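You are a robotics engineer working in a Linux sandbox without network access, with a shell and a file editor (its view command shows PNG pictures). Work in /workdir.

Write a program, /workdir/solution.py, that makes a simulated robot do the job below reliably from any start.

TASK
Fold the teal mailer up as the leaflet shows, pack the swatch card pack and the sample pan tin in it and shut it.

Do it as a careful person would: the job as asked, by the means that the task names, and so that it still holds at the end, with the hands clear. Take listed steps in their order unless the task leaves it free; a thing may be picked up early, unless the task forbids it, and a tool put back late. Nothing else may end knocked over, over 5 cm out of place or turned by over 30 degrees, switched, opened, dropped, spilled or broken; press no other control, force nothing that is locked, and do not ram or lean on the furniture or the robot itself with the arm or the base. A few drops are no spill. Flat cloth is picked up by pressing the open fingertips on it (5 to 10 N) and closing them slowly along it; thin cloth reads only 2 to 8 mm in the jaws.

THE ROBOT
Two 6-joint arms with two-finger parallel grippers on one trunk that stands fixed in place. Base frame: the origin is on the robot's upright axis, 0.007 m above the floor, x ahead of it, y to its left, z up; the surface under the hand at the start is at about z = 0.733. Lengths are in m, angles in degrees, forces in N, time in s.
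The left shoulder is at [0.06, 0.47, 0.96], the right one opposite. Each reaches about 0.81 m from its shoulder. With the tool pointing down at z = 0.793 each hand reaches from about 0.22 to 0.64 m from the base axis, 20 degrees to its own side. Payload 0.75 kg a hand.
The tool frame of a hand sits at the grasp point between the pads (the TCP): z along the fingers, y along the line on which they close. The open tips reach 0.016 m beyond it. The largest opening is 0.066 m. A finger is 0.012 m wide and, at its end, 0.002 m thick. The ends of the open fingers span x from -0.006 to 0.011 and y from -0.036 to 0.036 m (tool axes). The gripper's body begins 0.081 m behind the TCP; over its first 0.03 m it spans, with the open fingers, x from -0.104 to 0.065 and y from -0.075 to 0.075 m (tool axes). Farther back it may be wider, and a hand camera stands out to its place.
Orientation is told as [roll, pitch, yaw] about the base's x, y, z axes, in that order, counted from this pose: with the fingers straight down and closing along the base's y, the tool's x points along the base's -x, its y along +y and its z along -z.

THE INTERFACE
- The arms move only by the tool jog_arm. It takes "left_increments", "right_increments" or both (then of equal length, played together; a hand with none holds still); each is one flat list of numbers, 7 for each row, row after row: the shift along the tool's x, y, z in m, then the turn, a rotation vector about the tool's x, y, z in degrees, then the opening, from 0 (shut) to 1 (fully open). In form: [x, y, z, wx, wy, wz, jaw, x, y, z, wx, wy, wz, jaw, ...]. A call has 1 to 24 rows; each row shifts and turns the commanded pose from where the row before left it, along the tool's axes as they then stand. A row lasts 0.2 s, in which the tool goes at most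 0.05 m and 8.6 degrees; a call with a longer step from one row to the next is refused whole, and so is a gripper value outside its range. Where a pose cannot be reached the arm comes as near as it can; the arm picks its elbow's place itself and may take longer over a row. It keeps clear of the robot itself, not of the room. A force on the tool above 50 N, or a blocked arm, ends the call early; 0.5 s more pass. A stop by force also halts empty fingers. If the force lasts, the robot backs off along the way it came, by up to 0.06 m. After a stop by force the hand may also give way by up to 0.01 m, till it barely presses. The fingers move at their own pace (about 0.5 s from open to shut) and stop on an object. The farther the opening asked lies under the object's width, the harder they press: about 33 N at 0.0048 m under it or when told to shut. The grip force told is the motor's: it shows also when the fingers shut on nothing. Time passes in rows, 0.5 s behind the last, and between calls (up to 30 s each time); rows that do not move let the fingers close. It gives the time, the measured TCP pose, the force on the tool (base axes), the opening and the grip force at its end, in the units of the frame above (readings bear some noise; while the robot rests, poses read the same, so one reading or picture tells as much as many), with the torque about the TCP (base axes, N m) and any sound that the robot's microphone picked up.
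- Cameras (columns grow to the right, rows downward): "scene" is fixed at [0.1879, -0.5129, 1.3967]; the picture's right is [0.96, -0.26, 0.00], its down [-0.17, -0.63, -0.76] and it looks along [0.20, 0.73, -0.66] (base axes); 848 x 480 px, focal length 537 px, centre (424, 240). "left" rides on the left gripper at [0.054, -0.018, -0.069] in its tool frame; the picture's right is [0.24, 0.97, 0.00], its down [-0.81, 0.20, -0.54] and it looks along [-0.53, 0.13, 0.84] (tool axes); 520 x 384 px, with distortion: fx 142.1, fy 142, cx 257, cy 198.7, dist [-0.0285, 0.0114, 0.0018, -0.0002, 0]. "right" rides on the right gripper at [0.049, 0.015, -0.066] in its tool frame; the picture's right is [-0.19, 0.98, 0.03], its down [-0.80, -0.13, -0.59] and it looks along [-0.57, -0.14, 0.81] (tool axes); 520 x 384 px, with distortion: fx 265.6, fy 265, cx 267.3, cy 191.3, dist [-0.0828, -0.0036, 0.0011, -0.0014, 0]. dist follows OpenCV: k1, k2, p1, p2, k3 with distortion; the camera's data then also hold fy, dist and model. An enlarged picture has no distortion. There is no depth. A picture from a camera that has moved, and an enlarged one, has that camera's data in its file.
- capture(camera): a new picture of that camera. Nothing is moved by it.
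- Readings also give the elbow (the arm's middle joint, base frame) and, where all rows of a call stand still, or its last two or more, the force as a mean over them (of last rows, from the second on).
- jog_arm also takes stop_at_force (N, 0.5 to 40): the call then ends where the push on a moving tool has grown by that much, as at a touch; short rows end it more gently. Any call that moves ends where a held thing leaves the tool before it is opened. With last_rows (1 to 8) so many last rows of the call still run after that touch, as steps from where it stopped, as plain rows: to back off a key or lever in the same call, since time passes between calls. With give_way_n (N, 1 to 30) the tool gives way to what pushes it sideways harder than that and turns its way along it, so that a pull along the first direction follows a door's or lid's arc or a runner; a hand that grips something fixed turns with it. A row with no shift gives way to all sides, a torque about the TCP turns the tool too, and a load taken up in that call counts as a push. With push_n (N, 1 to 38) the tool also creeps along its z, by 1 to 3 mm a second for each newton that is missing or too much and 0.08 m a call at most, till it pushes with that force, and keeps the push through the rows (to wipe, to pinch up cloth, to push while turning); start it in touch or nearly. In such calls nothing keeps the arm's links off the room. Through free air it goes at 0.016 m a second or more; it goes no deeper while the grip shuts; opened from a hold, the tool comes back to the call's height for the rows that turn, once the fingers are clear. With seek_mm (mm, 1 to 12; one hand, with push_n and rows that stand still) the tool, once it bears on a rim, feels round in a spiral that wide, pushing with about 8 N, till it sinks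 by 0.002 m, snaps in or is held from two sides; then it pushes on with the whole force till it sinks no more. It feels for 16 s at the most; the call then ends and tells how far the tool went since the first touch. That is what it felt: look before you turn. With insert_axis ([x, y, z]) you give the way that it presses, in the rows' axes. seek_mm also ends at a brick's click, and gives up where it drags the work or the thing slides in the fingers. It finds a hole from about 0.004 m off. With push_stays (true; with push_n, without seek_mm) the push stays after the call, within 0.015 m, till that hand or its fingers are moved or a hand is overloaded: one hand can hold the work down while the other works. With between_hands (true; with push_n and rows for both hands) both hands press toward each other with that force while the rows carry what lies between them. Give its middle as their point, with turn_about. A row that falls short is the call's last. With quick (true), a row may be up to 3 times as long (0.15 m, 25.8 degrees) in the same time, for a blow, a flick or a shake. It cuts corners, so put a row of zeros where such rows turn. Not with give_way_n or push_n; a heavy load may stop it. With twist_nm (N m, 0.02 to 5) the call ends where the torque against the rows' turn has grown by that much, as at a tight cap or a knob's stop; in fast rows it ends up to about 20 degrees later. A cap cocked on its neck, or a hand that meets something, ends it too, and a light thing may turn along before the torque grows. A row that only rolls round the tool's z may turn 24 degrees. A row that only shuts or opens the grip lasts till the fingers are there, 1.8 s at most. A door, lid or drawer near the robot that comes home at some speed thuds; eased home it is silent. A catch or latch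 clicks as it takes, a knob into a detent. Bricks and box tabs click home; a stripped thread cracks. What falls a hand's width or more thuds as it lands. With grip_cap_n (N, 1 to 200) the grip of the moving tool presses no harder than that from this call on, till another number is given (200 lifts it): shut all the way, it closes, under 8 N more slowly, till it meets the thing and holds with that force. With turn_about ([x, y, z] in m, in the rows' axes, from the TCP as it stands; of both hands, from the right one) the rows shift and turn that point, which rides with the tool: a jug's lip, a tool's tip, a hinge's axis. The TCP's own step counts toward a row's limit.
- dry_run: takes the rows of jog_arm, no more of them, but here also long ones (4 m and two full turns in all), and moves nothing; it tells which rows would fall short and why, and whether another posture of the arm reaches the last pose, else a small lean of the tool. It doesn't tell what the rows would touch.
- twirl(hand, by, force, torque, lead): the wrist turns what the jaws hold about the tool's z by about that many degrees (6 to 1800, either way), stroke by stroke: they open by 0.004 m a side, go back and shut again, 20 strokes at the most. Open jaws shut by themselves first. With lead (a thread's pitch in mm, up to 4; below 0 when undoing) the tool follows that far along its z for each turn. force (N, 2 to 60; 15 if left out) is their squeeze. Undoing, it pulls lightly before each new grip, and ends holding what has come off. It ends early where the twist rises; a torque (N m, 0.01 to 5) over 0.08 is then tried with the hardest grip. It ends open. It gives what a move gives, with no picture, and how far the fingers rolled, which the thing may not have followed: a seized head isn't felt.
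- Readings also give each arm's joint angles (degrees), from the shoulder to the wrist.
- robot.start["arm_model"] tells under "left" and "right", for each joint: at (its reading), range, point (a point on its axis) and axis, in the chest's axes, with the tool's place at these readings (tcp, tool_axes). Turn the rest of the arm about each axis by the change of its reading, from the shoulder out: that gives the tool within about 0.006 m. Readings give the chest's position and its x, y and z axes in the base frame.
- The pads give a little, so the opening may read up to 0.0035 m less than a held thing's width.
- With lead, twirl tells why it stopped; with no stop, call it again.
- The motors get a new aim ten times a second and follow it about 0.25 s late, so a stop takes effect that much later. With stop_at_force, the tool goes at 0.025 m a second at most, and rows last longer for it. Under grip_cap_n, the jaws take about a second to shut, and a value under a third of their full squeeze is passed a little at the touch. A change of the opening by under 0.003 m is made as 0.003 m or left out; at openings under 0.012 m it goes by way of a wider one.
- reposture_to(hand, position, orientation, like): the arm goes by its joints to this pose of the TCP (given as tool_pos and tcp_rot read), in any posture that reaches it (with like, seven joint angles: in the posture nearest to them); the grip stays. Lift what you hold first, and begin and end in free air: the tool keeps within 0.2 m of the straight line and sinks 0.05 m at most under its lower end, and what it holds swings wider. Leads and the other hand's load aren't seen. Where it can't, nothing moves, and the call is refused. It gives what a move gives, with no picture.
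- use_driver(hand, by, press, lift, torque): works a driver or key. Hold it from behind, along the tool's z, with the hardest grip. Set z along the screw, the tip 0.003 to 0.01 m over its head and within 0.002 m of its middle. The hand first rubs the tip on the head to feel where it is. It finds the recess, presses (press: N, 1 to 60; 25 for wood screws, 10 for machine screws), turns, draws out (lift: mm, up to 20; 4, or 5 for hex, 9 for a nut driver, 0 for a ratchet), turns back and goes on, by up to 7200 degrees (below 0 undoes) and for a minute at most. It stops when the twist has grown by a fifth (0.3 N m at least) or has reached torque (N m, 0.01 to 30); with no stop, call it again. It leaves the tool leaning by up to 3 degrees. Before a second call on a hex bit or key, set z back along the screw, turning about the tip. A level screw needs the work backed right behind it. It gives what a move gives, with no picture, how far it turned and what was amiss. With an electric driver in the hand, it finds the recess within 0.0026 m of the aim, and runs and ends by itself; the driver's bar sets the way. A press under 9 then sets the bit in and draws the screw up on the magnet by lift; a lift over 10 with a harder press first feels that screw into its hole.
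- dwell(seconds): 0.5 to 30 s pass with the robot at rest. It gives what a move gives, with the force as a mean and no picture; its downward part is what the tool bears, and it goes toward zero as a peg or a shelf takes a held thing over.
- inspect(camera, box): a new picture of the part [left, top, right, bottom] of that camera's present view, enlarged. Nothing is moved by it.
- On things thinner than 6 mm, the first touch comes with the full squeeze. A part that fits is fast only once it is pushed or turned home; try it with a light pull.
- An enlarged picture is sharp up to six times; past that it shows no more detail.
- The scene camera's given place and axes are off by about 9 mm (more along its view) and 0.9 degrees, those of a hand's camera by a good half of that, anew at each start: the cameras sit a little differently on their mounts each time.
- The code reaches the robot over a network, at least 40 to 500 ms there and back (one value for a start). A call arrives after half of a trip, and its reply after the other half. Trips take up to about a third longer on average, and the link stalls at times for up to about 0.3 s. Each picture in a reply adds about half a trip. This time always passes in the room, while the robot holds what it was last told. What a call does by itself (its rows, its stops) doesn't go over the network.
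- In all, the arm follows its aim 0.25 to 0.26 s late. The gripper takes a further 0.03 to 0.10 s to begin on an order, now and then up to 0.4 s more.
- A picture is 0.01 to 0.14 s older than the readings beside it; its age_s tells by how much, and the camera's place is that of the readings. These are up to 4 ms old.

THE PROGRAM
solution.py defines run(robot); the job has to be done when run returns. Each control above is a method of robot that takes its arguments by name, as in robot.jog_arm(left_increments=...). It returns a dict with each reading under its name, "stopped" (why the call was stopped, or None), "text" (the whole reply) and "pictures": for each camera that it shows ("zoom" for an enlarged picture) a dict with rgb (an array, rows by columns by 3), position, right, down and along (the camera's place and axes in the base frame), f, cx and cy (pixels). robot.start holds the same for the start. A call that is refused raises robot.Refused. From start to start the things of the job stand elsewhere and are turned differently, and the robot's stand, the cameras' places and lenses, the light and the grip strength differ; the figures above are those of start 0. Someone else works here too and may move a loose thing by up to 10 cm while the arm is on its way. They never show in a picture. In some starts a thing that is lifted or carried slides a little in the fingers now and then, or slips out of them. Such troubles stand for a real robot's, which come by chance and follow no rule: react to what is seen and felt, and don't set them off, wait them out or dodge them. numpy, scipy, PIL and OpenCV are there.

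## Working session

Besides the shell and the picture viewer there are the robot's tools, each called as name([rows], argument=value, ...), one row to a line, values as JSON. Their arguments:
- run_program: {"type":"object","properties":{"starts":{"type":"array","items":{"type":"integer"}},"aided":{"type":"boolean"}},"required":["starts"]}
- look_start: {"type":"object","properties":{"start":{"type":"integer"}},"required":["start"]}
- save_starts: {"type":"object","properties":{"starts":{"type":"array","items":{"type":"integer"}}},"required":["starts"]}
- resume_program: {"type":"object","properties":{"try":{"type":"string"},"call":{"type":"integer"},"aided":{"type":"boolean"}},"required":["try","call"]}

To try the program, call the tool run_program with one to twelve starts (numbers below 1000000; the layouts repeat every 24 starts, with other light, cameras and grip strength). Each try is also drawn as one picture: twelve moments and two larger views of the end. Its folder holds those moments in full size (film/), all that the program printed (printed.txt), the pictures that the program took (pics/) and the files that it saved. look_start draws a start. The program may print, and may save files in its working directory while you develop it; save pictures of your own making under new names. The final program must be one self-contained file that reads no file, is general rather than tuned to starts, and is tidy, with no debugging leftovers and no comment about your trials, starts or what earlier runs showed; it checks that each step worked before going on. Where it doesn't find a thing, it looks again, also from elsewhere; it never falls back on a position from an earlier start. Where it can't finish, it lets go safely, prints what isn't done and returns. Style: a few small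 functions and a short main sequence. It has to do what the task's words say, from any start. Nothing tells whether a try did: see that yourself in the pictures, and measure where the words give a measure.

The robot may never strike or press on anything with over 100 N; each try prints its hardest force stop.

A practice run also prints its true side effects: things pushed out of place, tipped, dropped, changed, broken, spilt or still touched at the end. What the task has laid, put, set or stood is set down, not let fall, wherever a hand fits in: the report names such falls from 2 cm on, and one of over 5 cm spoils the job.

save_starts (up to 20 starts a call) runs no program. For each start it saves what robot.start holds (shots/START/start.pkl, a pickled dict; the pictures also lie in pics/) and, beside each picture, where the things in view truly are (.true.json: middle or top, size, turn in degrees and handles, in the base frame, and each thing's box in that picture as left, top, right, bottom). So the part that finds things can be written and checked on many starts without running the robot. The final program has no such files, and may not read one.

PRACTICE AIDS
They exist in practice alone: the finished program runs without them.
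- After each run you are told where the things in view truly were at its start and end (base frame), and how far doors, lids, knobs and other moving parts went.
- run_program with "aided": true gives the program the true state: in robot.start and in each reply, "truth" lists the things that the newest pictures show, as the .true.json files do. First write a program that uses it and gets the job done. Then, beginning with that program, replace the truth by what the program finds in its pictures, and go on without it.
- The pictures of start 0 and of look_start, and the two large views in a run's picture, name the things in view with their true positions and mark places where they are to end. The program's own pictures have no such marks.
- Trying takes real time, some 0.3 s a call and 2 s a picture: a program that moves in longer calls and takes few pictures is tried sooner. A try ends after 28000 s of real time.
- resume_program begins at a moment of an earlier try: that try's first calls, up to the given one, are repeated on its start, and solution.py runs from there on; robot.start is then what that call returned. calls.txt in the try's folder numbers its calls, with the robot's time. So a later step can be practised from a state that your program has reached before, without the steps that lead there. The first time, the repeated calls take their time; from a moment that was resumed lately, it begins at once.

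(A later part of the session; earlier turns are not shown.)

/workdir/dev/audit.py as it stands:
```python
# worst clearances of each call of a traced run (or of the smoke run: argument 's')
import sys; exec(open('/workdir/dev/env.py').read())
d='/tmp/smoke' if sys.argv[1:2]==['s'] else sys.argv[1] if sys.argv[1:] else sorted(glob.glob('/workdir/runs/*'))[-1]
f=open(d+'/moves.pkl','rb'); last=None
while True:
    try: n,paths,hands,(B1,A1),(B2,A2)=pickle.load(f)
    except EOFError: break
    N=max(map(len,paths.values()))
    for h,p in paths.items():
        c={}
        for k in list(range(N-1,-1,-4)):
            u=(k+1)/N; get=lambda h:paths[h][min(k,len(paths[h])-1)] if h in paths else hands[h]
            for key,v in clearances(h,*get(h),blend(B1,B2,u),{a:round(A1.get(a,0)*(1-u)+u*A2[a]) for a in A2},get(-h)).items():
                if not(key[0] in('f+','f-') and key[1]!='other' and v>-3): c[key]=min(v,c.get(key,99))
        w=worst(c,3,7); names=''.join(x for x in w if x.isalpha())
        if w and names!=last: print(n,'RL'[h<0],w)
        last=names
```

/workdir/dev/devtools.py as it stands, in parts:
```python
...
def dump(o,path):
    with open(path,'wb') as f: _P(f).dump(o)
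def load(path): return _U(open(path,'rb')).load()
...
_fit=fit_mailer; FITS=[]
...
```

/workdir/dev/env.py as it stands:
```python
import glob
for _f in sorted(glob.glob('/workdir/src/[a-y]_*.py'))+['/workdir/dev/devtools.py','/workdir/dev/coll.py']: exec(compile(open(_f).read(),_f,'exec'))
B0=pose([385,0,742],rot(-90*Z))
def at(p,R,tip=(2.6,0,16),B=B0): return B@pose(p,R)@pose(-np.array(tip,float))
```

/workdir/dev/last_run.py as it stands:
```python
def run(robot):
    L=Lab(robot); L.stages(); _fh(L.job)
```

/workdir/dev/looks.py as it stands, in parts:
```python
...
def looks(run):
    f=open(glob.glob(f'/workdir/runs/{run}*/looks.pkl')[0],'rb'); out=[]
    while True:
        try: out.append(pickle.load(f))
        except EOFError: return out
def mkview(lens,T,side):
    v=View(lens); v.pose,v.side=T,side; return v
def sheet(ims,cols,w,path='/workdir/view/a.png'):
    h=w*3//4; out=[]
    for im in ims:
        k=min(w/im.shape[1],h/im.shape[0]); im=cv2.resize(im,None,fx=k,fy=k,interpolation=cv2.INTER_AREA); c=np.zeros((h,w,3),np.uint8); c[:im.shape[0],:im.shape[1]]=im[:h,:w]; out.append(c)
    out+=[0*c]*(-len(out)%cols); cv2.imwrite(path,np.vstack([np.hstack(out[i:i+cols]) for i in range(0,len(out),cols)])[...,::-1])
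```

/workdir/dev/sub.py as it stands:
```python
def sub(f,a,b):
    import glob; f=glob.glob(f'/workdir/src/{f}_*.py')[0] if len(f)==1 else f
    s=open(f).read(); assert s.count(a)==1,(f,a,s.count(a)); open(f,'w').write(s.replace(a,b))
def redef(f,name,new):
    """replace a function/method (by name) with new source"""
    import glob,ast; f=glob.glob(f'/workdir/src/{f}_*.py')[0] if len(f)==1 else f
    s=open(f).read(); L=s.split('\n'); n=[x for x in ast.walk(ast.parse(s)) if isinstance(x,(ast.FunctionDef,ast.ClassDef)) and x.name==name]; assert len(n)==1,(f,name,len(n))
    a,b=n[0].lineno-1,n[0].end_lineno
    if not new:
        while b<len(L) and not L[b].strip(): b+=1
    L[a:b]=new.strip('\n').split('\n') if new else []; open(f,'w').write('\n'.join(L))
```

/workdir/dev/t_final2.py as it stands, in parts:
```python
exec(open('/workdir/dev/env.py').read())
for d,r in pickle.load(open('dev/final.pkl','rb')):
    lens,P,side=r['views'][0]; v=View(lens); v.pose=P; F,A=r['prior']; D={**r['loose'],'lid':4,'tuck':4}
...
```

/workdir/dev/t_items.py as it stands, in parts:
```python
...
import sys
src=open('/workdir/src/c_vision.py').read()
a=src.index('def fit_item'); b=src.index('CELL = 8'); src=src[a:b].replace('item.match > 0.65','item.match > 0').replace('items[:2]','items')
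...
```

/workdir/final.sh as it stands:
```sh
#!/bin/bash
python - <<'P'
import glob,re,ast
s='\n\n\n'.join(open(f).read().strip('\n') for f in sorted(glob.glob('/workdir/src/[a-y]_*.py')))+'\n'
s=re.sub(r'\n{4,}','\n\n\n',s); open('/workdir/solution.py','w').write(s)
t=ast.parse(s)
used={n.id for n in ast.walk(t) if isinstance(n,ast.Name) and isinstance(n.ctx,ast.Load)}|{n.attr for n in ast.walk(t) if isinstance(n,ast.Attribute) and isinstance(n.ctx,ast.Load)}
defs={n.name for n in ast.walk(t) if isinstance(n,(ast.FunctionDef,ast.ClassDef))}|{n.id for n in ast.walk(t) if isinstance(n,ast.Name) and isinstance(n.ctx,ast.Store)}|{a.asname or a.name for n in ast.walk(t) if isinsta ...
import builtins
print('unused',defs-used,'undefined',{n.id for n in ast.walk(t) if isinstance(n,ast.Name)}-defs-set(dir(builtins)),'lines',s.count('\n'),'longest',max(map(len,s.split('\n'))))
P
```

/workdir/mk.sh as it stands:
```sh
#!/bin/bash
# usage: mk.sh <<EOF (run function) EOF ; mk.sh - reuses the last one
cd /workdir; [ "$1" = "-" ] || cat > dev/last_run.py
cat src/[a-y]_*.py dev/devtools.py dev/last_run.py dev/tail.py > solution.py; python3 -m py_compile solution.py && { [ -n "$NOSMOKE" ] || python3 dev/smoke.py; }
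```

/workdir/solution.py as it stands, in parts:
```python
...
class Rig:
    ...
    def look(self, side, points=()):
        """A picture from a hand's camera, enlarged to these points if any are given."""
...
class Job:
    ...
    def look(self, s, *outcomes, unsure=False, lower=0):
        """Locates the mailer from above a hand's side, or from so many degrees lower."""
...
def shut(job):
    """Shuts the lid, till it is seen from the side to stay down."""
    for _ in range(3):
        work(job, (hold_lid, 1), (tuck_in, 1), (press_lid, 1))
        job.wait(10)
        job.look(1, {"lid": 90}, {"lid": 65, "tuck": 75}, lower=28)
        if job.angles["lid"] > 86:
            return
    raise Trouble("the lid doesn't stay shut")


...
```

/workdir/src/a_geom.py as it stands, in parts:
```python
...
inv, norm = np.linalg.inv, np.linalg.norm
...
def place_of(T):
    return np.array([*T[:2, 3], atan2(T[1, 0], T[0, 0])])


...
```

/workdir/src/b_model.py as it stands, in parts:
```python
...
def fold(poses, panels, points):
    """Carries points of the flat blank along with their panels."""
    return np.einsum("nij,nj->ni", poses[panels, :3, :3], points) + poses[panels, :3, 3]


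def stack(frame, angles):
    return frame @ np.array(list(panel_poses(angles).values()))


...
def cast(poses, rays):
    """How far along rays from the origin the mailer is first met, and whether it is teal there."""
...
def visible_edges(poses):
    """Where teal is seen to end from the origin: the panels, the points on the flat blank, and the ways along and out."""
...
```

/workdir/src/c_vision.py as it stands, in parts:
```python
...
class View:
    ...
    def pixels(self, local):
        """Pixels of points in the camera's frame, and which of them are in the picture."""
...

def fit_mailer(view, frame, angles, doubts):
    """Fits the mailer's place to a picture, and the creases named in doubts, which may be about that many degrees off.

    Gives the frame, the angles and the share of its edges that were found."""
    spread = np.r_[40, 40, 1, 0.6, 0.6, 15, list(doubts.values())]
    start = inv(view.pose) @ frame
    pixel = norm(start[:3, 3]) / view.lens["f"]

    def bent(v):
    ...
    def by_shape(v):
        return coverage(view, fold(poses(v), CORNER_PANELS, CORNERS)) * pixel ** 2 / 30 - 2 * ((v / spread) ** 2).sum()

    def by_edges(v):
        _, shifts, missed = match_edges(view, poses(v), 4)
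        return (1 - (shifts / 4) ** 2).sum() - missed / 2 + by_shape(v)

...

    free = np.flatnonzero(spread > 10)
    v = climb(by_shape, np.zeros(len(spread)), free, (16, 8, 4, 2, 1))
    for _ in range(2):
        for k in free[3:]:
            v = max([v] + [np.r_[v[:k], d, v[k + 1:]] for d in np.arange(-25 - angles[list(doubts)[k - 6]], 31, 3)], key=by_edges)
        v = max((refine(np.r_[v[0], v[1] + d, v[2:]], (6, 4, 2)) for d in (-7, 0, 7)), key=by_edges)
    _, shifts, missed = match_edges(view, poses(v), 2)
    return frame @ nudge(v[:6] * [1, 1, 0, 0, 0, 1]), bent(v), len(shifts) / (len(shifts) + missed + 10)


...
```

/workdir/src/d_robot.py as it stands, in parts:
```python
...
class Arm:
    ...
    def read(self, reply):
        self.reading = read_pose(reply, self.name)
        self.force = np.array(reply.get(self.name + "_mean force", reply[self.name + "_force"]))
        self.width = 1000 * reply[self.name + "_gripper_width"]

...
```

```bash
cd /workdir; for s in 12008 26419 14410 2400; do echo "== $s"; cut -c1-150 runs/090_start$s/steps.txt; done
```

```text
== 12008
CK fold_walls 35 t93
48 set_out round [336 82 -64] err [0 1 0] [515 -282 -173]89 [353 350 -161]88
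77 set_out round [334 82 -64] err [0 -1 0] [515 -282 -173]89 [328 418 -105]87
80 set_out L q90
138 set_out round [341 73 -64] err [0 -1 0] [515 -282 -173]89 [328 418 -103]88
141 set_out L q90
187 set_out round [352 22 -92] err [0 0 -1] [515 -282 -173]89 [328 419 -103]87
199 work L q92
213 start_wall L q93 Lbe=28
232 work L q92 back=40
250 set_out round [358 27 -92] err [0 2 0] [515 -282 -173]89 [328 418 -103]87
254 set_out L q90
301 set_out round [390 19 -89] err [0 1 -1] [515 -282 -173]89 [328 418 -105]88
313 work L q89 lid=0(-4)
329 start_wall L q85 lid=0(-5) Lfe=20
344 work L q89 front=33 Lfe=29
362 work L q87 front=85 Rfe=-6 Lfe=-4
380 work L q89 back=84 Rbe=-5 Lbe=-4
CK fold_sides 386 t884
388 work R q89
398 work L q90
408 work L q88 back=70 Lbe=79
418 work L q88 Lfe=88
425 work L q89
436 work R q84
446 work R q86 back=66 Rbe=85
456 work R q86 Rfe=90
466 work R q91 back=84
490 work R q90/73 Rout=51(-3) Rtop=1(+16) Rinn=18(-13)
 !! 515 heard: click
522 roll_side R q90/83 front=88 back=88 Rbe=89(-4) Rout=90 Rtop=80(+11) Rinn=100 Lfe=88(+5) Lbe=79(+4)
531 roll_side R q88/67 Rtop=92 Rinn=88(+10) Lfe=88(+5)
538 work R q89 Lfe=88(+5)
549 work L q90
573 work L q90/90 d [3 0 0] Lbe=85 Lout=51 Ltop=1(+7) Linn=17(-10)
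 !! 597 heard: click
604 roll_side L q85/78 d [2 0 0] Lbe=89(-4) Lout=90 Ltop=81(+5) Linn=99(-6)
614 roll_side L q84/85 d [2 0 0] Lbe=89(-4) Ltop=90(-40) Linn=89(-27)
CK pack 620 t1764
633 pack_items round [390 7 -88] err [-1 0 0] [515 -282 -173]89 [328 418 -103]87
636 work R q88
675 pack_items round [392 5 -88] err [0 0 0] [515 -282 -173]89 [402 -32 100]88
678 work R q85
713 pack_items round [392 8 -88] err [-1 0 0] [395 30 92]89 [402 -32 101]86
CK crease_lid 714 t1964
717 work L q87
729 work R q88
744 work R q91 tuck=62
754 work R q90/86 d [-2 -1 0] Rwin=89
761 hold_middle R q88 d [-2 -1 -1]
774 hold_middle L q88
784 work L q85/82 Lwin=89
CK shut 790 t2254
793 work L q88
801 work L q86 back=91 lid=50 tuck=72
822 run R q87/86 lid=92 tuck=88
END 830 t2413 real3150
== 26419
CK fold_walls 36 t111
49 set_out round [335 -175 -93] err [0 1 0] [497 104 -45]90 [348 -454 46]89
79 set_out round [335 -175 -93] err [0 1 0] [348 -454 46]88 [602 269 -88]84
82 set_out R q90
115 set_out round [372 -19 -91] err [1 3 0] [351 -455 47]86 [604 269 -90]85
125 work L q94
139 start_wall L q94 Lbe=25
153 work L q87 back=39 lid=0(-4)
171 set_out round [374 -12 -90] err [1 3 0] [348 -453 46]89 [604 269 -90]84
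175 set_out R q88 lid=0(-4)
237 set_out round [387 -13 -89] err [0 3 0] [348 -453 46]89 [604 269 -90]85
249 work L q86 lid=0(-5)
268 start_wall L q87 d [1 2 0] lid=0(-5) Lfe=22
284 work L q86 front=33 Lfe=30
302 work L q85 front=83 lid=0(-4) Lfe=-3
320 work L q89 back=82 Lbe=-3
CK fold_sides 326 t921
328 work R q92
339 work L q91 front=87
349 work L q92 back=69 Lbe=79
359 work L q86 Lfe=88
366 work L q91 front=83
377 work R q80 front=87
387 work R q90 back=65 Rbe=83
397 work R q92 Rfe=89
407 work R q91 back=82
432 work R q92/72 Rout=51 Rinn=18
 !! 457 heard: click
464 roll_side R q89/88 back=88 Rbe=89(-7) Rout=90 Rtop=80(+11) Rinn=99
473 roll_side R q89/67 Rbe=89(-6) Rtop=90 Rinn=90(+9) Lbe=79(+5)
480 work R q90 Lbe=79(+5)
489 work L q90
514 work L q92/80 d [2 1 0] Lbe=85 Lout=51 Ltop=1(+10) Linn=17(-12)
 !! 536 heard: click
543 roll_side L q86/71 d [2 0 0] Lbe=89(-5) Lout=90 Ltop=80(+6) Linn=99(-6)
551 roll_side L q87/86 d [2 1 -1] Lbe=89(-5) Ltop=90(-4) Linn=89(+4)
CK pack 557 t1863
570 pack_items round [391 -8 -89] err [1 3 0] [348 -453 46]89 [604 268 -89]84
573 work R q89 front=89
611 pack_items round [393 7 -91] err [1 4 0] [396 29 -93]90 [604 269 -90]85
614 work R q89
652 pack_items round [393 12 -88] err [1 4 -1] [394 35 -90]90 [396 -12 -91]88
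CK crease_lid 653 t2099
656 work L q86
668 work R q89
684 work R q91 tuck=63
694 work R q91/88 Rwin=85
701 hold_middle R q91
711 hold_middle L q88
722 work L q87/83 Lwin=87
CK shut 728 t2407
731 work L q90
739 work L q86 back=91 lid=46 tuck=79
760 run R q86/77 d [1 2 0] lid=92 tuck=88 Rwin=89(-4)
END 768 t2580 real3296
== 14410
CK fold_walls 37 t114
50 set_out round [311 -204 -111] err [2 2 0] [301 -488 61]89 [348 138 122]87
76 set_out round [311 -203 -111] err [1 1 0] [301 -488 61]89 [289 341 61]82
78 set_out R q91
 !! 90 stopped in row 8 (right hand): the force on the tool changed by as much as was asked; the commanded pose now lies on the row's line, as far alo
104 set_out round [321 -192 -112] err [1 3 0] [301 -488 61]89 [289 341 61]81
107 set_out R q91
 !! 119 stopped in row 10 (right hand): the force on the tool changed by as much as was asked; the commanded pose now lies on the row's line, as far a
133 set_out round [331 -166 -117] err [0 1 0] [301 -488 61]89 [289 341 61]82
136 set_out R q89
 !! 150 stopped in row 7 (right hand): the force on the tool changed by as much as was asked; the commanded pose now lies on the row's line, as far al
164 set_out round [331 -162 -118] err [1 1 0] [301 -488 61]89 [289 341 61]82
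167 set_out R q91
 !! 176 stopped in row 6 (right hand): the force on the tool changed by as much as was asked; the commanded pose now lies on the row's line, as far al
190 set_out round [334 -157 -119] err [1 2 0] [301 -488 61]89 [289 341 61]81
193 set_out R q89
 !! 207 stopped in row 7 (right hand): the force on the tool changed by as much as was asked; the commanded pose now lies on the row's line, as far al
221 set_out round [339 -144 -89] err [0 1 0] [301 -488 61]89 [289 341 61]81
225 set_out R q90
263 set_out round [354 -15 -90] err [0 3 -1] [301 -488 61]89 [289 341 61]82
274 work L q94
289 start_wall L q94 Lbe=27
304 work L q89 back=40
322 set_out round [359 -8 -90] err [0 3 -1] [301 -488 61]89 [289 341 61]82
326 set_out R q88 d [0 2 0]
360 set_out round [386 -8 -89] err [1 2 0] [301 -488 61]89 [289 341 61]82
371 work L q91
386 start_wall L q92 Lfe=20
402 work L q91 front=33 Lfe=30
420 work L q88 front=86 Rfe=-9 Lfe=-4
437 work L q88 back=85 Rbe=-9 Lbe=-4(+3)
CK fold_sides 443 t1173
445 work R q85 d [1 2 0]
455 work L q86
465 work L q89 back=70 Lbe=81
475 work L q86 Lfe=88
482 work L q83 front=83
492 work R q90 front=87
502 work R q88 back=66 Rbe=84
512 work R q88 Rfe=90
522 work R q88 back=85
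547 work R q88/74 Rout=51 Rinn=18 Lbe=81(+4)
590 roll_side R q90/89 d [-2 1 0] Rbe=89(-4) Rout=90 Rtop=79(+10) Rinn=100 Lbe=81(+4)
 !! 594 heard: click
598 roll_side R q91/91 d [-2 1 -1] back=88 Rbe=89(-4) Rtop=90 Rinn=89(+9)
605 work R q90
616 work L q87
641 work L q89/89 d [2 1 -1] Lbe=85 Lout=51 Linn=16
683 roll_side L q89/89 d [2 1 -1] Lbe=89(-4) Lout=90 Ltop=79(+7) Linn=100(-7)
 !! 687 heard: click
691 roll_side L q88/87 Lbe=89(-4) Ltop=91 Linn=88(+10)
CK pack 697 t2157
710 pack_items round [394 0 -90] err [1 3 -1] [301 -488 61]89 [289 341 61]82
713 work R q87
731 pack_items round [393 0 -89] err [0 2 0] [233 -547 56]84 [289 341 61]82
734 work R q88 d [-1 2 0]
771 pack_items round [393 0 -89] err [0 3 0] [407 -36 -85]88 [232 -547 56]84
774 work R q86 d [-1 2 0]
807 pack_items round [393 1 -90] err [0 3 -1] [407 -35 -87]88 [398 27 -89]87
CK crease_lid 808 t2422
811 work L q89
822 work R q89
837 work R q92 tuck=63
846 work R q92/88 Rwin=89
853 hold_middle R q91
863 hold_middle L q91
873 work L q91/86 Lwin=89
CK shut 879 t2724
882 work L q90
890 work L q85 back=91 lid=45 tuck=82
910 run R q75/78 lid=92(-17) tuck=88(-13)
916 work L q65 lid=92(-10) tuck=88(-13)
925 work round [385 11 -81] err [0 6 2]
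928 work L q66 lid=92(-12) tuck=88(-13)
937 work round [386 11 -79] err [0 7 4]
940 work L q56 d [2 0 -1] lid=92(-13) tuck=88(-13) Rtop=90(-39) Rinn=90(+6) Lbe=89(-6)
940 free_hands the mailer isn't seen as it should be @work:1598 hold_lid:1550
958 shut round [391 10 -80] err [2 12 3]
961 shut L q86 tuck=88(-13) Rfe=89(+6) Linn=88(+6)
964 work L q82 tuck=88(-13)
980 run R q85/87 d [0 2 0] tuck=88(-13)
END 986 t3150 real3782
== 2400
CK fold_walls 34 t98
47 set_out round [359 146 -172] err [0 -1 0] [443 357 138]92 [450 -188 168]87
72 set_out round [359 146 -172] err [0 -1 0] [471 360 -179]91 [450 -187 170]89
99 set_out round [360 146 -172] err [-1 -1 0] [471 360 -179]91 [289 -246 -90]89
102 set_out L q90
148 set_out round [346 21 -89] err [0 0 0] [471 360 -179]91 [290 -246 -91]89
152 set_out L q91
197 set_out round [354 19 -91] err [-1 1 0] [471 360 -179]91 [289 -246 -90]89
207 work L q91
223 start_wall L q92 Lbe=22
242 work L q90 back=40
260 set_out round [357 24 -91] err [-1 1 0] [471 360 -179]91 [289 -246 -89]89
264 set_out L q90
311 set_out round [387 20 -90] err [-1 1 0] [471 360 -179]91 [289 -246 -91]88
321 work L q85 lid=0(-5)
339 start_wall L q82 lid=0(-5) Lfe=18
353 work L q87 front=32 lid=0(-4) Lfe=28
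371 work L q86 front=84 lid=0(-4) Lfe=-3
388 work L q90 back=83 Lbe=-3
CK fold_sides 394 t974
396 work R q77
407 work L q92 front=88
417 work L q91 back=69 Lbe=81
427 work L q93 Lfe=90
434 work L q85 front=84
445 work R q87
455 work R q87 back=65 Rbe=84
465 work R q90 Rfe=87
475 work R q92 back=83
496 work R q92/71 Rout=51 Rtop=14
 !! 517 heard: click
524 roll_side R q90/90 front=88 back=88 Rbe=89(-4) Rout=90 Rtop=80(-30) Rinn=99(-37)
532 roll_side R q89/90 d [-2 1 1] Rbe=89(-4) Rtop=91(-41) Rinn=89(-27)
539 work R q92
549 work L q93
569 work L q92/74 Lbe=85 Lout=51 Ltop=14
 !! 591 heard: click
598 roll_side L q86/87 Lbe=89(-4) Lout=90 Ltop=80(-30) Linn=99(-37)
606 roll_side L q88/82 Lbe=89(-4) Ltop=94(-4) Linn=85(+13)
CK pack 612 t1855
625 pack_items round [391 5 -90] err [-1 1 0] [471 360 -179]91 [290 -246 -90]89
628 work R q89
672 pack_items round [391 4 -90] err [-1 1 0] [400 -38 -82]89 [290 -246 -90]89
675 work R q89
711 pack_items round [391 3 -90] err [0 1 0] [392 24 89]89 [400 -38 -83]89
CK crease_lid 712 t2084
715 work L q88
726 work R q90
740 work R q92 tuck=62
749 work R q91/87 Rwin=89
756 hold_middle R q90
765 hold_middle L q88 front=89(+6)
776 work L q87/81 front=88(+7) Lwin=90
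CK shut 782 t2373
785 work L q86 front=89(+7)
793 work L q87 front=89(+7) back=91 lid=48 tuck=80
815 run R q83/68 front=89(+7) lid=92(-5) tuck=88
END 823 t2541 real3347
```

```bash
cd /workdir && ./lx 090 14410 711 722 150; cat dev/looks.py | cut -c1-250; cat src/i_items.py
```

```text
712 [pack_items] R(130 18 216) e(0 0 -3) F(2 -5 1) w66 box(0 -3 0 y1 t0) 
714 R(400 -101 261) e(0 -1 1) F(-2 6 1) w66 box(1 -1 0 y0 t0) 
715 [pick] R(487 -100 75) e(-1 -1 -3) F(0 1 3) w66 box(1 -1 0 y0 t0) 
716 R(487 -100 40) e(0 -1 -1) F(1 1 2) w66 box(1 -1 0 y0 t0) 
718 R(487 -100 47) e(0 -2 0) F(1 -2 -4) w66 box(1 -1 0 y0 t0) 
719 [look_for_items] R(400 -101 261) e(-1 1 2) F(1 1 -4) w66 box(1 -1 0 y0 t0) 
720 L(-400 -89 261) e(0 -1 0) F(3 6 2) w66 box(1 -1 0 y0 t0) 
722 R(231 -63 284) e(-2 0 -3) F(4 -4 -2) w66 L(-229 -56 284) e(1 0 -1) F(-5 -4 -2) w66 box(1 -1 0 y0 t0) 
exec(open('/workdir/dev/env.py').read())
def looks(run):
    f=open(glob.glob(f'/workdir/runs/{run}*/looks.pkl')[0],'rb'); out=[]
    while True:
        try: out.append(pickle.load(f))
        except EOFError: return out
def mkview(lens,T,side):
    v=View(lens); v.pose,v.side=T,side; return v
def sheet(ims,cols,w,path='/workdir/view/a.png'):
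    h=w*3//4; out=[]
    for im in ims:
        k=min(w/im.shape[1],h/im.shape[0]); im=cv2.resize(im,None,fx=k,fy=k,interpolation=cv2.INTER_AREA); c=np.zeros((h,w,3),np.uint8); c[:im.shape[0],:im.shape[1]]=im[:h,:w]; out.append(c)
    out+=[0*c]*(-len(out)%cols); cv2.imwrite(path,np.vstack([np.hstack(out[i:i+cols]) for i in range(0,len(out),cols)])[...,::-1])
# ---------------------------------------------------------------- the things to pack

CLASP = tip([0, 2, 5], rot(17 * X) @ tool(-Z, X))  # the hand round a thing's long sides, in the thing's frame


def room(s, T, mailer, jaw=OPEN):
    """How much a hand has to spare on its way down to a pose, at the robot and at these points of the mailer."""
    def spare(T):
        points = carry(inv(T), mailer)[:, None]
        return min(slack(s, T, jaw), np.maximum(boxes[:, 0] - points, points - boxes[:, 1]).max(2).min())

    boxes = hand_boxes(jaw)[0][2:]
    return min(spare(pose(z * Z) @ T) for z in (0, 35, 70))


def best_clasp(place, mailer):
    """(room, side, pose) of the best way to take a thing that lies at this pose."""
    options = [(s, place @ laid(0, 0, turn, 0) @ CLASP) for s in (1, -1) for turn in (0, 180)]
    return max(((room(s, T, mailer), s, T) for s, T in options), key=lambda option: option[0])


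def push(job, item):
    """Pushes a thing that can't be taken where it lies toward the middle of the nearer arm's reach."""
    def stroke(heading, tilt, turn, gap):
        frame = laid(x, y, heading, job.frame[2, 3])
        behind = abs(frame[:3, 0] @ item.pose[:3, :2]) @ [0.34, 0.5] * item.length
        ends = [frame @ tip([along - behind, 0, 19], rot(tilt * Y) @ rot(turn * Z) @ DOWN) for along in (-gap, 45)]
        return min(gap / 2 - 2, *(room(s, T, mailer, 0) for T in ends)) - tilt / 10, *ends

    rig, mailer, (x, y, _) = job.rig, mailer_of(job), place_of(item.pose)
    s = 1 if y < 0 else -1
    headings = atan2(-330 * s - y, 400 - x) + np.array([0, 15, -15, 30, -30, 45, -45])
    options = product(headings, (0, 15, 26, 36, 44), (90, -90), (14, 9, 6, 4, 2, 0, -4))
    _, first, last = max((stroke(*option) for option in options), key=lambda way: way[0])
    rig.travel(s, pose(30 * Z) @ first @ pose(-50 * Z), 0, parked(s))
    rig.settle(s, pose(14 * Z) @ first)
    rig.touch(s, first, 1.5)
    way = (last - first)[:3, 3]
    rig.move({s: [pose(offset) @ rig.arms[s].aim for offset in (way, 0.85 * way + 4 * Z, way + 50 * Z)]}, step=5)


def mailer_of(job):
    return cloud(job.frame, job.angles)


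def pick(job, item):
    """Lifts a thing by its long sides. Gives the hand's side, or None if it has to be looked for anew."""
    rig = job.rig
    spare, s, T = best_clasp(item.pose, mailer_of(job))
    if spare < 0:
        return push(job, item)
    rig.travel(s, pose(70 * Z) @ T, OPEN, parked(s))
    rig.settle(s, pose(35 * Z) @ T)
    seen = fit_item(rig.look(s), [place_of(item.pose)], job.frame[2, 3])
    if seen.match > 0.45 and norm(seen.pose - item.pose) < 12:
        T = job.origin = seen.pose @ inv(item.pose) @ T
        rig.move({s: [pose(20 * Z) @ T, T]}, step=5)
        job.grip(s, 0, grip_cap_n=14)
        if not 34 < job.grip(s, 0) < 58:
            job.grip(s, OPEN, grip_cap_n=200)
    rig.move({s: pose(42 * Z) @ T}, step=8)
    return s if holds_item(job, s) else None


def holds_item(job, s):
    return job.rig.arms[s].jaw == 0 and job.rig.arms[s].width > 34


def set_down(job, s, T, way_up):
    job.rig.move({s: [pose(-Z) @ T] * 2}, step=5)
    job.grip(s, job.rig.arms[s].width + 9)
    job.rig.move({s: pose(way_up) @ T}, step=8, grip_cap_n=200)


def shove(job, s, start, end):
    """Pushes a thing along the mailer's floor, away from the hand's side."""
    def at(x, z):
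        return pose([x, 2, z]) @ CLASP
    job.go(s, at(start, 75), 0)
    job.go(s, [at(start, 5), at(end, 5), at(end + 5, 5), at(end + 5, 80)], step=5)


def put_in(job, s, packed):
    """Sets the thing in a hand down in the mailer, beside those at these x."""
    width = job.rig.arms[s].width + 1
    T = pose([np.copysign(47 - width / 2, -s * packed[0] if packed else -1), 4, CARD]) @ CLASP
    job.shift(s, 45 * Z, step=12)
    job.rig.travel(s, job.world(s, pose([100, -12, 85]) @ T)[0], 0, job.world(s, pose([270, -20, 100]) @ T)[0])
    job.go(s, pose([0, -12, 80]) @ T, step=12)
    job.settle(s, pose(68 * Z) @ T)
    if holds_item(job, s):
        set_down(job, s, job.world(s, T)[0], [-8, 0, 80])
        if not packed:
            shove(job, s, width - 33, width - 62)
    job.shift(s, [30, -17, 10], [190, -17, 30])


def look_for_items(job):
    for offset in (0, 70, -60, 150):
        views = job.look_round(offset=offset)
        if len(job.items) == 2:
            return views
    raise Trouble("one of the things to pack wasn't found")


def pack_items(job):
    """Packs things till both are seen to lie in the mailer."""
    for _ in range(8):
        look_for_items(job)
        places = [place_of(inv(job.frame) @ item.pose) for item in job.items]
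        outside = [item for item, (x, y, _) in zip(job.items, places) if abs(x) > 80 or abs(y) > 50]
        if not outside:
            return True
        job.look(1)
        job.rig.travel(1, parked(1), OPEN)
        if s := pick(job, max(outside, key=lambda item: item.length)):
            put_in(job, s, [x for x, y, _ in places if abs(x) <= 80 and abs(y) <= 50])
    return False
```

```bash
cd /workdir && for s in 12008 2400; do echo == $s; timeout 500 python dev/audit.py runs/090_start$s 2>&1 | awk '$1>=380 && $1<=450' | cut -c1-150 | head -30; done
```

```text
== 12008
434 hold_front:1537 L f-/front=-4
== 2400
```

```bash
cd /workdir && cat > dev/t_f3.py <<'E'
exec(open('/workdir/dev/looks.py').read())
ims=[]
for run,ns in(('090_start14410',(910,916,940,961,980)),('090_start2400',(815,))):
  for r in looks(run):
    if r['n'] in ns:
        v=mkview(*r['views'][0]); B,A=r['true']; im=v.lens['rgb'].copy()
        m=np.stack([np.where(v.card>0,0,np.where(v.card<0,255,128)),np.where(v.card>0,200,np.where(v.card<0,255,128)),np.where(v.card>0,200,np.where(v.card<0,255,128))],-1).astype(np.uint8)
        P=stack(inv(v.pose)@B,A); p,pts,_,_=visible_edges(P); uv,seen=v.pixels(fold(P,p,pts))
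        for u in uv[seen]: cv2.circle(m,tuple(int(x+.5) for x in u),2,(255,0,0),-1)
        ims+=[im,m]
sheet(ims,4,400)
E
python dev/t_f3.py
```

```text
(no output)
```

View /workdir/view/a.png

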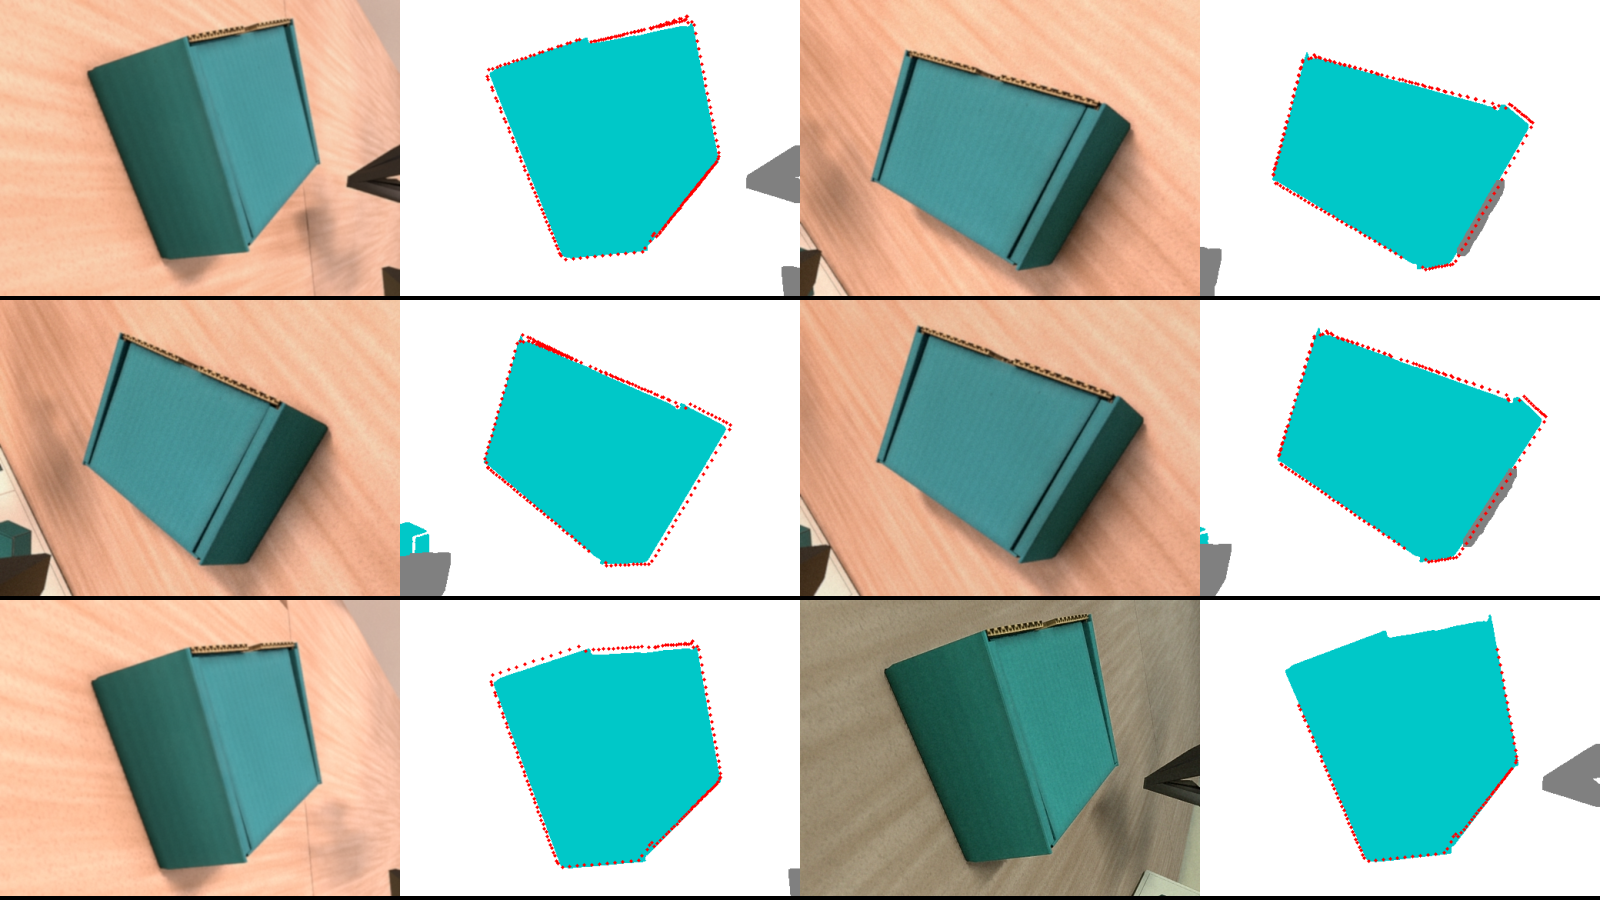

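```bash
cd /workdir && cat > dev/t_f4.py <<'E'
exec(open('/workdir/dev/looks.py').read())
import inspect as I
src=open('/workdir/src/c_vision.py').read(); a=src.index('def fit_mailer'); b=src.index('# ------',a)
exec(src[a:b].replace('def fit_mailer','def fit2').replace('len(shifts) / (len(shifts) + missed + 10)','len(shifts) / (len(shifts) + missed + 10), by_shape(v), by_edges(v)-by_shape(v), len(shifts), missed'))
S=[(d[5:],r) for d,r in pickle.load(open('dev/final.pkl','rb'))]
for run,ns in(('090_start14410',(910,980)),('090_start2400',(815,)),('090_start12008',(822,)),('090_start26419',(760,))):
    S+=[(run,r) for r in looks(run) if r['n'] in ns]
pickle.dump(S,open('dev/final2.pkl','wb'))
for d,r in S:
    v=mkview(*r['views'][0]); F,A=r['prior']; D={**r['loose'],'lid':20,'tuck':4}
    a=fit2(v,F,{**A,'lid':90,'tuck':88},D); b=fit2(v,F,{**A,'lid':65,'tuck':75},{**D,'lid':20,'tuck':20})
    print(d,'true %.0f'%r['true'][1]['lid'],'eye',(inv(F)@v.pose)[:3,3].round(),*['| q%.2f lid %.0f tuck %.0f sh%.0f e%.0f n%d m%d'%(x[2],x[1]['lid'],x[1]['tuck'],*x[3:]) for x in(a,b)],flush=True)
E
timeout 550 python dev/t_f4.py
```

```text
071_start12 true 92 eye [177. -19. 288.] | q0.92 lid 92 tuck 88 sh1112 e161 n163 m5 | q0.91 lid 92 tuck 75 sh1107 e158 n158 m5
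071_start14 true 91 eye [179. -25. 283.] | q0.89 lid 94 tuck 88 sh901 e142 n141 m7 | q0.89 lid 95 tuck 75 sh897 e141 n141 m7
071_start20 true 92 eye [183. -21. 283.] | q0.84 lid 83 tuck 88 sh899 e141 n143 m17 | q0.88 lid 92 tuck 75 sh894 e139 n142 m9
071_start21 true 92 eye [180. -33. 292.] | q0.89 lid 90 tuck 88 sh1028 e134 n135 m7 | q0.69 lid 69 tuck 75 sh930 e78 n91 m30
071_start7 true 92 eye [183. -23. 288.] | q0.75 lid 87 tuck 88 sh1078 e102 n110 m26 | q0.91 lid 95 tuck 75 sh1074 e134 n136 m4
072_start1 true 92 eye [178. -20. 294.] | q0.86 lid 92 tuck 88 sh916 e140 n140 m12 | q0.89 lid 95 tuck 75 sh912 e142 n144 m8
072_start12 true 92 eye [179. -19. 291.] | q0.90 lid 92 tuck 88 sh1106 e129 n131 m4 | q0.91 lid 92 tuck 75 sh1101 e147 n148 m4
072_start14 true 92 eye [175. -22. 282.] | q0.89 lid 94 tuck 88 sh910 e142 n141 m8 | q0.89 lid 95 tuck 75 sh905 e143 n142 m8
072_start16 true 92 eye [170.  -8. 277.] | q0.88 lid 91 tuck 88 sh1064 e137 n136 m8 | q0.89 lid 91 tuck 75 sh1061 e137 n136 m7
072_start2 true 92 eye [180. -24. 287.] | q0.89 lid 95 tuck 88 sh888 e141 n142 m8 | q0.89 lid 95 tuck 75 sh883 e140 n141 m8
072_start21 true 92 eye [180. -33. 295.] | q0.90 lid 95 tuck 88 sh1052 e132 n132 m4 | q0.90 lid 95 tuck 75 sh1047 e131 n131 m4
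072_start6 true 92 eye [182. -23. 282.] | q0.89 lid 94 tuck 88 sh951 e119 n120 m5 | q0.89 lid 94 tuck 75 sh946 e118 n119 m5
072_start7 true 92 eye [184. -23. 289.] | q0.78 lid 87 tuck 88 sh1079 e125 n135 m28 | q0.91 lid 92 tuck 75 sh1070 e133 n135 m4
072_start9 true 92 eye [185. -17. 288.] | q0.83 lid 83 tuck 88 sh815 e141 n143 m19 | q0.87 lid 92 tuck 75 sh807 e136 n138 m10
090_start14410 true 92 eye [295. -31. 175.] | q0.75 lid 79 tuck 88 sh644 e126 n139 m36 | q0.78 lid 74 tuck 75 sh613 e133 n146 m31
090_start14410 true 92 eye [295. -31. 177.] | q0.85 lid 90 tuck 88 sh681 e136 n136 m14 | q0.87 lid 90 tuck 75 sh675 e136 n139 m10
090_start2400 true 92 eye [292. -23. 168.] | q0.83 lid 87 tuck 88 sh710 e88 n90 m8 | q0.68 lid 74 tuck 75 sh687 e67 n78 m27
090_start12008 true 92 eye [291. -33. 170.] | q0.87 lid 90 tuck 88 sh581 e168 n167 m15 | q0.86 lid 90 tuck 75 sh570 e157 n157 m16
090_start26419 true 92 eye [288. -27. 167.] | q0.86 lid 89 tuck 88 sh732 e102 n101 m6 | q0.77 lid 76 tuck 75 sh714 e84 n89 m17
```

```bash
cd /workdir && cat > dev/t_f5.py <<'E'
exec(open('/workdir/dev/looks.py').read())
S=[x for x in pickle.load(open('dev/final2.pkl','rb')) if x[0].startswith('090')]
for p in sorted(glob.glob('runs/0[6-8]*/looks.pkl')):
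    run=p.split('/')[1]
    f=open(p,'rb')
    while True:
        try: r=pickle.load(f)
        except Exception: break
        if 60<r['true'][1].get('lid',0)<88: print('ajar sample',run,r['n'],r['true'][1]['lid'],r['true'][1]['tuck'],(inv(r['prior'][0])@r['views'][0][1])[:3,3].round())
rng=np.random.default_rng(0)
def synth(lens,P,B,A):
    h,w=lens['rgb'].shape[:2]; u,v=np.meshgrid(np.arange(w)+.5,np.arange(h)+.5)
    rays=np.stack([(u-lens['cx'])/lens['f'],(v-lens['cy'])/lens['f'],0*u+1],-1).reshape(-1,3)*300
    d,t=cast(stack(inv(P)@B,A),rays)
    im=np.where(t[:,None],[60,140,140],np.where(np.isfinite(d)[:,None],[170,130,70],[230,180,150])).reshape(h,w,3).astype(np.uint8)
    return {**lens,'rgb':im}
for d,r in S:
    lens,P,side=r['views'][0]; F,A=r['prior']; D={**r['loose'],'lid':4,'tuck':4}; B,T=r['true']; print(d,place_of(inv(F)@B).round())
    for lid in(None,84,79,72):
        v=mkview(lens if lid is None else synth(lens,P,B,{**T,'lid':lid,'tuck':178-lid-2}),P,side)
        R=[_fit(v,F,{**A,'lid':91,'tuck':88},D),_fit(v,F,{**A,'lid':80,'tuck':88},{**D,'lid':20}),_fit(v,F,{**A,'lid':65,'tuck':75},{**D,'lid':20,'tuck':20})]
        print('  ',lid,*['| q%.2f lid %.0f'%(x[2],x[1]['lid']) for x in R],flush=True)
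E
timeout 570 python dev/t_f5.py
```

```text
ajar sample 065_start13 790 74.9 66.7 [177. -13. 280.]
ajar sample 065_start13 802 76.7 66.7 [177. -15. 282.]
ajar sample 065_start13 814 76.8 66.6 [176. -14. 281.]
ajar sample 065_start13 849 76.8 66.7 [175. -12. 281.]
ajar sample 065_start13 861 74.8 66.7 [175. -14. 282.]
ajar sample 065_start13 873 75.9 66.7 [176. -18. 281.]
ajar sample 065_start15 722 75.1 66.7 [179. -32. 293.]
ajar sample 065_start15 734 76.6 66.7 [181. -33. 293.]
ajar sample 065_start15 746 77.4 66.7 [182. -32. 293.]
ajar sample 065_start15 781 77.2 66.7 [180. -32. 293.]
ajar sample 065_start15 793 76.9 66.7 [179. -33. 294.]
ajar sample 065_start15 805 76.9 66.7 [183. -33. 293.]
ajar sample 065_start18 774 72.8 102.3 [181. -35. 282.]
ajar sample 065_start18 786 73.3 102.1 [116. -42. 308.]
ajar sample 065_start2 764 74.4 67.1 [181. -24. 287.]
ajar sample 065_start2 776 75.6 67.1 [181. -24. 287.]
ajar sample 065_start2 788 76.3 67.1 [180. -24. 286.]
ajar sample 065_start2 825 76.0 67.1 [180. -26. 287.]
ajar sample 065_start2 837 75.9 67.1 [181. -24. 283.]
ajar sample 065_start2 849 75.5 67.1 [180. -26. 285.]
ajar sample 068_start13 797 68.2 66.6 [-182.  -27.  287.]
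ajar sample 069_start13 799 69.9 103.2 [-183.  -27.  287.]
ajar sample 070_start20 1491 87.9 91.3 [182. -22. 287.]
ajar sample 070_start20 1503 87.9 91.3 [120. -32. 311.]
ajar sample 070_start20 1515 87.9 91.3 [233. -30. 266.]
ajar sample 073_start139 789 83.6 95.3 [177. -20. 283.]
ajar sample 076_start139 790 81.4 97.0 [290. -21. 166.]
ajar sample 076_start139 796 81.4 97.0 [-181.  -23.  286.]
ajar sample 076_start139 808 81.4 97.0 [-118.  -35.  311.]
ajar sample 076_start139 820 81.4 97.0 [-228.  -33.  264.]
ajar sample 076_start139 841 81.4 97.0 [-176.  -22.  287.]
ajar sample 076_start139 844 81.4 97.0 [-176.  -23.  286.]
ajar sample 076_start139 856 81.4 97.0 [-113.  -37.  314.]
ajar sample 076_start139 868 81.4 97.0 [-229.  -33.  263.]
ajar sample 076_start139 889 81.4 97.0 [-177.  -25.  287.]
ajar sample 076_start139 892 81.4 97.0 [-178.  -24.  285.]
ajar sample 076_start139 899 81.4 97.0 [-178.  -24.  285.]
ajar sample 076_start139 910 81.3 97.1 [291. -19. 166.]
ajar sample 076_start139 914 81.3 97.1 [-177.  -26.  284.]
ajar sample 076_start139 921 81.3 97.1 [-177.  -26.  285.]
ajar sample 076_start139 933 81.3 97.1 [-119.  -28.  306.]
ajar sample 076_start139 945 81.3 97.1 [-227.  -35.  266.]
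ajar sample 076_start139 968 81.3 97.1 [-175.  -25.  286.]
ajar sample 076_start139 971 81.3 97.1 [-178.  -25.  285.]
ajar sample 076_start139 978 81.3 97.1 [-178.  -26.  285.]
ajar sample 076_start139 989 81.3 97.0 [290. -18. 165.]
090_start14410 [-6. -9.  4.]
   None | q0.87 lid 91 | q0.78 lid 80 | q0.78 lid 74
   84 | q0.87 lid 89 | q0.91 lid 84 | q0.80 lid 73
   79 | q0.83 lid 90 | q0.90 lid 79 | q0.94 lid 79
   72 | q0.83 lid 88 | q0.77 lid 76 | q0.90 lid 72
090_start14410 [-3. -0. -0.]
   None | q0.86 lid 91 | q0.87 lid 93 | q0.87 lid 90
   84 | q0.93 lid 84 | q0.93 lid 84 | q0.90 lid 84
   79 | q0.68 lid 91 | q0.85 lid 79 | q0.90 lid 79
   72 | q0.73 lid 90 | q0.89 lid 72 | q0.91 lid 72
090_start2400 [-3. -9.  4.]
   None | q0.85 lid 91 | q0.79 lid 84 | q0.68 lid 74
   84 | q0.85 lid 91 | q0.91 lid 84 | q0.91 lid 84
   79 | q0.79 lid 91 | q0.91 lid 79 | q0.91 lid 79
   72 | q0.77 lid 91 | q0.90 lid 72 | q0.90 lid 72
090_start12008 [-5. -7.  3.]
   None | q0.87 lid 90 | q0.88 lid 90 | q0.86 lid 90
   84 | q0.86 lid 91 | q0.86 lid 91 | q0.85 lid 91
   79 | q0.79 lid 90 | q0.88 lid 79 | q0.81 lid 79
   72 | q0.80 lid 91 | q0.76 lid 72 | q0.83 lid 72
090_start26419 [ -7. -10.   2.]
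   None | q0.86 lid 91 | q0.80 lid 85 | q0.77 lid 76
   84 | q0.86 lid 91 | q0.91 lid 84 | q0.91 lid 84
   79 | q0.81 lid 91 | q0.91 lid 79 | q0.91 lid 79
   72 | q0.79 lid 91 | q0.91 lid 72 | q0.91 lid 72
```

```bash
cd /workdir && cat > dev/t_f6.py <<'E'
exec(open('/workdir/dev/t_f5.py').read().split('for p in sorted')[0]); exec('def synth'+open('/workdir/dev/t_f5.py').read().split('def synth')[1].split('for d,r in S')[0])
S+=[('139',r) for r in looks('076_start139') if r['n'] in(790,910,989)]
for d,r in S:
    lens,P,side=r['views'][0]; F,A=r['prior']; D={**r['loose'],'lid':4,'tuck':4}; B,T=r['true']; print(d,place_of(inv(F)@B).round(),T['lid'])
    for lt in(None,(82,96),(74,102),(75,67),(62,75))[:1 if d=='139' else 5]:
        v=mkview(lens if lt is None else synth(lens,P,B,{**T,'lid':lt[0],'tuck':lt[1]}),P,side)
        R=[_fit(v,F,{**A,'lid':91,'tuck':88},D)]+[_fit(v,F,{**A,'lid':l,'tuck':t},{**D,'lid':20,'tuck':20}) for l,t in((80,97),(70,70))]
        print('  ',lt,*['| q%.2f lid %.0f %.0f'%(x[2],x[1]['lid'],x[1]['tuck']) for x in R],flush=True)
E
timeout 570 python dev/t_f6.py
```

```text
090_start14410 [-6. -9.  4.] 91.5
   None | q0.87 lid 91 88 | q0.87 lid 95 97 | q0.78 lid 78 70
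   (82, 96) | q0.87 lid 91 88 | q0.85 lid 82 99 | q0.80 lid 70 70
   (74, 102) | q0.84 lid 92 88 | q0.94 lid 74 103 | q0.94 lid 74 103
   (75, 67) | q0.76 lid 86 88 | q0.93 lid 75 69 | q0.93 lid 75 69
   (62, 75) | q0.81 lid 86 88 | q0.94 lid 62 76 | q0.94 lid 62 76
090_start14410 [-3. -0. -0.] 91.5
   None | q0.86 lid 91 88 | q0.87 lid 93 97 | q0.73 lid 73 70
   (82, 96) | q0.77 lid 91 88 | q0.92 lid 82 93 | q0.85 lid 82 86
   (74, 102) | q0.71 lid 91 88 | q0.93 lid 74 102 | q0.93 lid 74 102
   (75, 67) | q0.68 lid 90 88 | q0.94 lid 75 67 | q0.94 lid 75 67
   (62, 75) | q0.77 lid 92 88 | q0.94 lid 62 75 | q0.94 lid 62 75
090_start2400 [-3. -9.  4.] 91.5
   None | q0.85 lid 91 88 | q0.79 lid 84 97 | q0.69 lid 78 70
   (82, 96) | q0.82 lid 91 88 | q0.91 lid 82 97 | q0.91 lid 82 70
   (74, 102) | q0.78 lid 91 88 | q0.90 lid 74 97 | q0.90 lid 74 70
   (75, 67) | q0.78 lid 91 88 | q0.91 lid 75 97 | q0.91 lid 75 70
   (62, 75) | q0.76 lid 91 88 | q0.90 lid 62 97 | q0.90 lid 62 70
090_start12008 [-5. -7.  3.] 91.5
   None | q0.87 lid 90 88 | q0.86 lid 90 97 | q0.70 lid 74 70
   (82, 96) | q0.81 lid 87 88 | q0.91 lid 82 99 | q0.89 lid 82 85
   (74, 102) | q0.74 lid 91 88 | q0.92 lid 74 102 | q0.88 lid 74 98
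   (75, 67) | q0.68 lid 91 87 | q0.94 lid 75 68 | q0.94 lid 75 68
   (62, 75) | q0.76 lid 91 88 | q0.93 lid 62 75 | q0.93 lid 62 75
090_start26419 [ -7. -10.   2.] 91.5
   None | q0.86 lid 91 88 | q0.79 lid 85 97 | q0.76 lid 79 70
   (82, 96) | q0.83 lid 91 88 | q0.89 lid 82 97 | q0.91 lid 82 70
   (74, 102) | q0.79 lid 91 88 | q0.91 lid 74 101 | q0.91 lid 74 70
   (75, 67) | q0.79 lid 91 88 | q0.90 lid 75 97 | q0.91 lid 75 70
   (62, 75) | q0.78 lid 91 88 | q0.90 lid 62 97 | q0.90 lid 62 70
139 [ -2. -12.   2.] 81.4
   None | q0.64 lid 91 88 | q0.87 lid 81 97 | q0.79 lid 80 70
139 [-5. -1.  0.] 81.3
   None | q0.71 lid 91 88 | q0.84 lid 82 130 | q0.79 lid 81 70
139 [-5. -3.  0.] 81.3
   None | q0.75 lid 91 88 | q0.86 lid 81 109 | q0.85 lid 81 70
```

```bash
cd /workdir && python - <<'E'
exec(open('dev/sub.py').read())
sub('m','job.look(1, {"lid": 90}, {"lid": 65, "tuck": 75}, lower=28)','job.look(1, {}, {"lid": 80, "tuck": 97}, lower=28)')
E
./mk.sh - && ./final.sh && cp solution.py cand_091.py && head -30 solution.py && python -c "
print([24*k+l for k,l in zip(range(1300,30000,1111),(16,18,20,0,8,19,7,10,2,14,21,23))])"
```

```text
smoke ok 565
unused {'_', 'run', '__init__'} undefined {'trouble'} lines 1654 longest 140
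"""Folds the teal mailer, packs the card pack and the tin in it and shuts it.

The arms and cameras are first calibrated on the flat blank, which is then slid to where both hands reach it.
One hand holds the mailer while the other bends a crease, farther than it is to stay, since card springs back.
After each fold a jointed model of the mailer is fitted to a picture; a fold that hasn't taken is done again.
"""
import re
from collections import namedtuple
from contextlib import suppress
from functools import cache
from itertools import product, takewhile

import cv2
import numpy as np
from scipy.optimize import least_squares
from scipy.spatial.transform import Rotation

# ---------------------------------------------------------------- geometry (mm and degrees throughout)

X, Y, Z = np.eye(3)
DOWN = np.diag([-1.0, 1.0, -1.0])
inv, norm = np.linalg.inv, np.linalg.norm


def unit(v):
    return np.asarray(v, float) / max(norm(v), 1e-12)


def cos(deg):
    return np.cos(np.radians(deg))
[31216, 57882, 84548, 111192, 137864, 164539, 191191, 217858, 244514, 271190, 297861, 324527]
```

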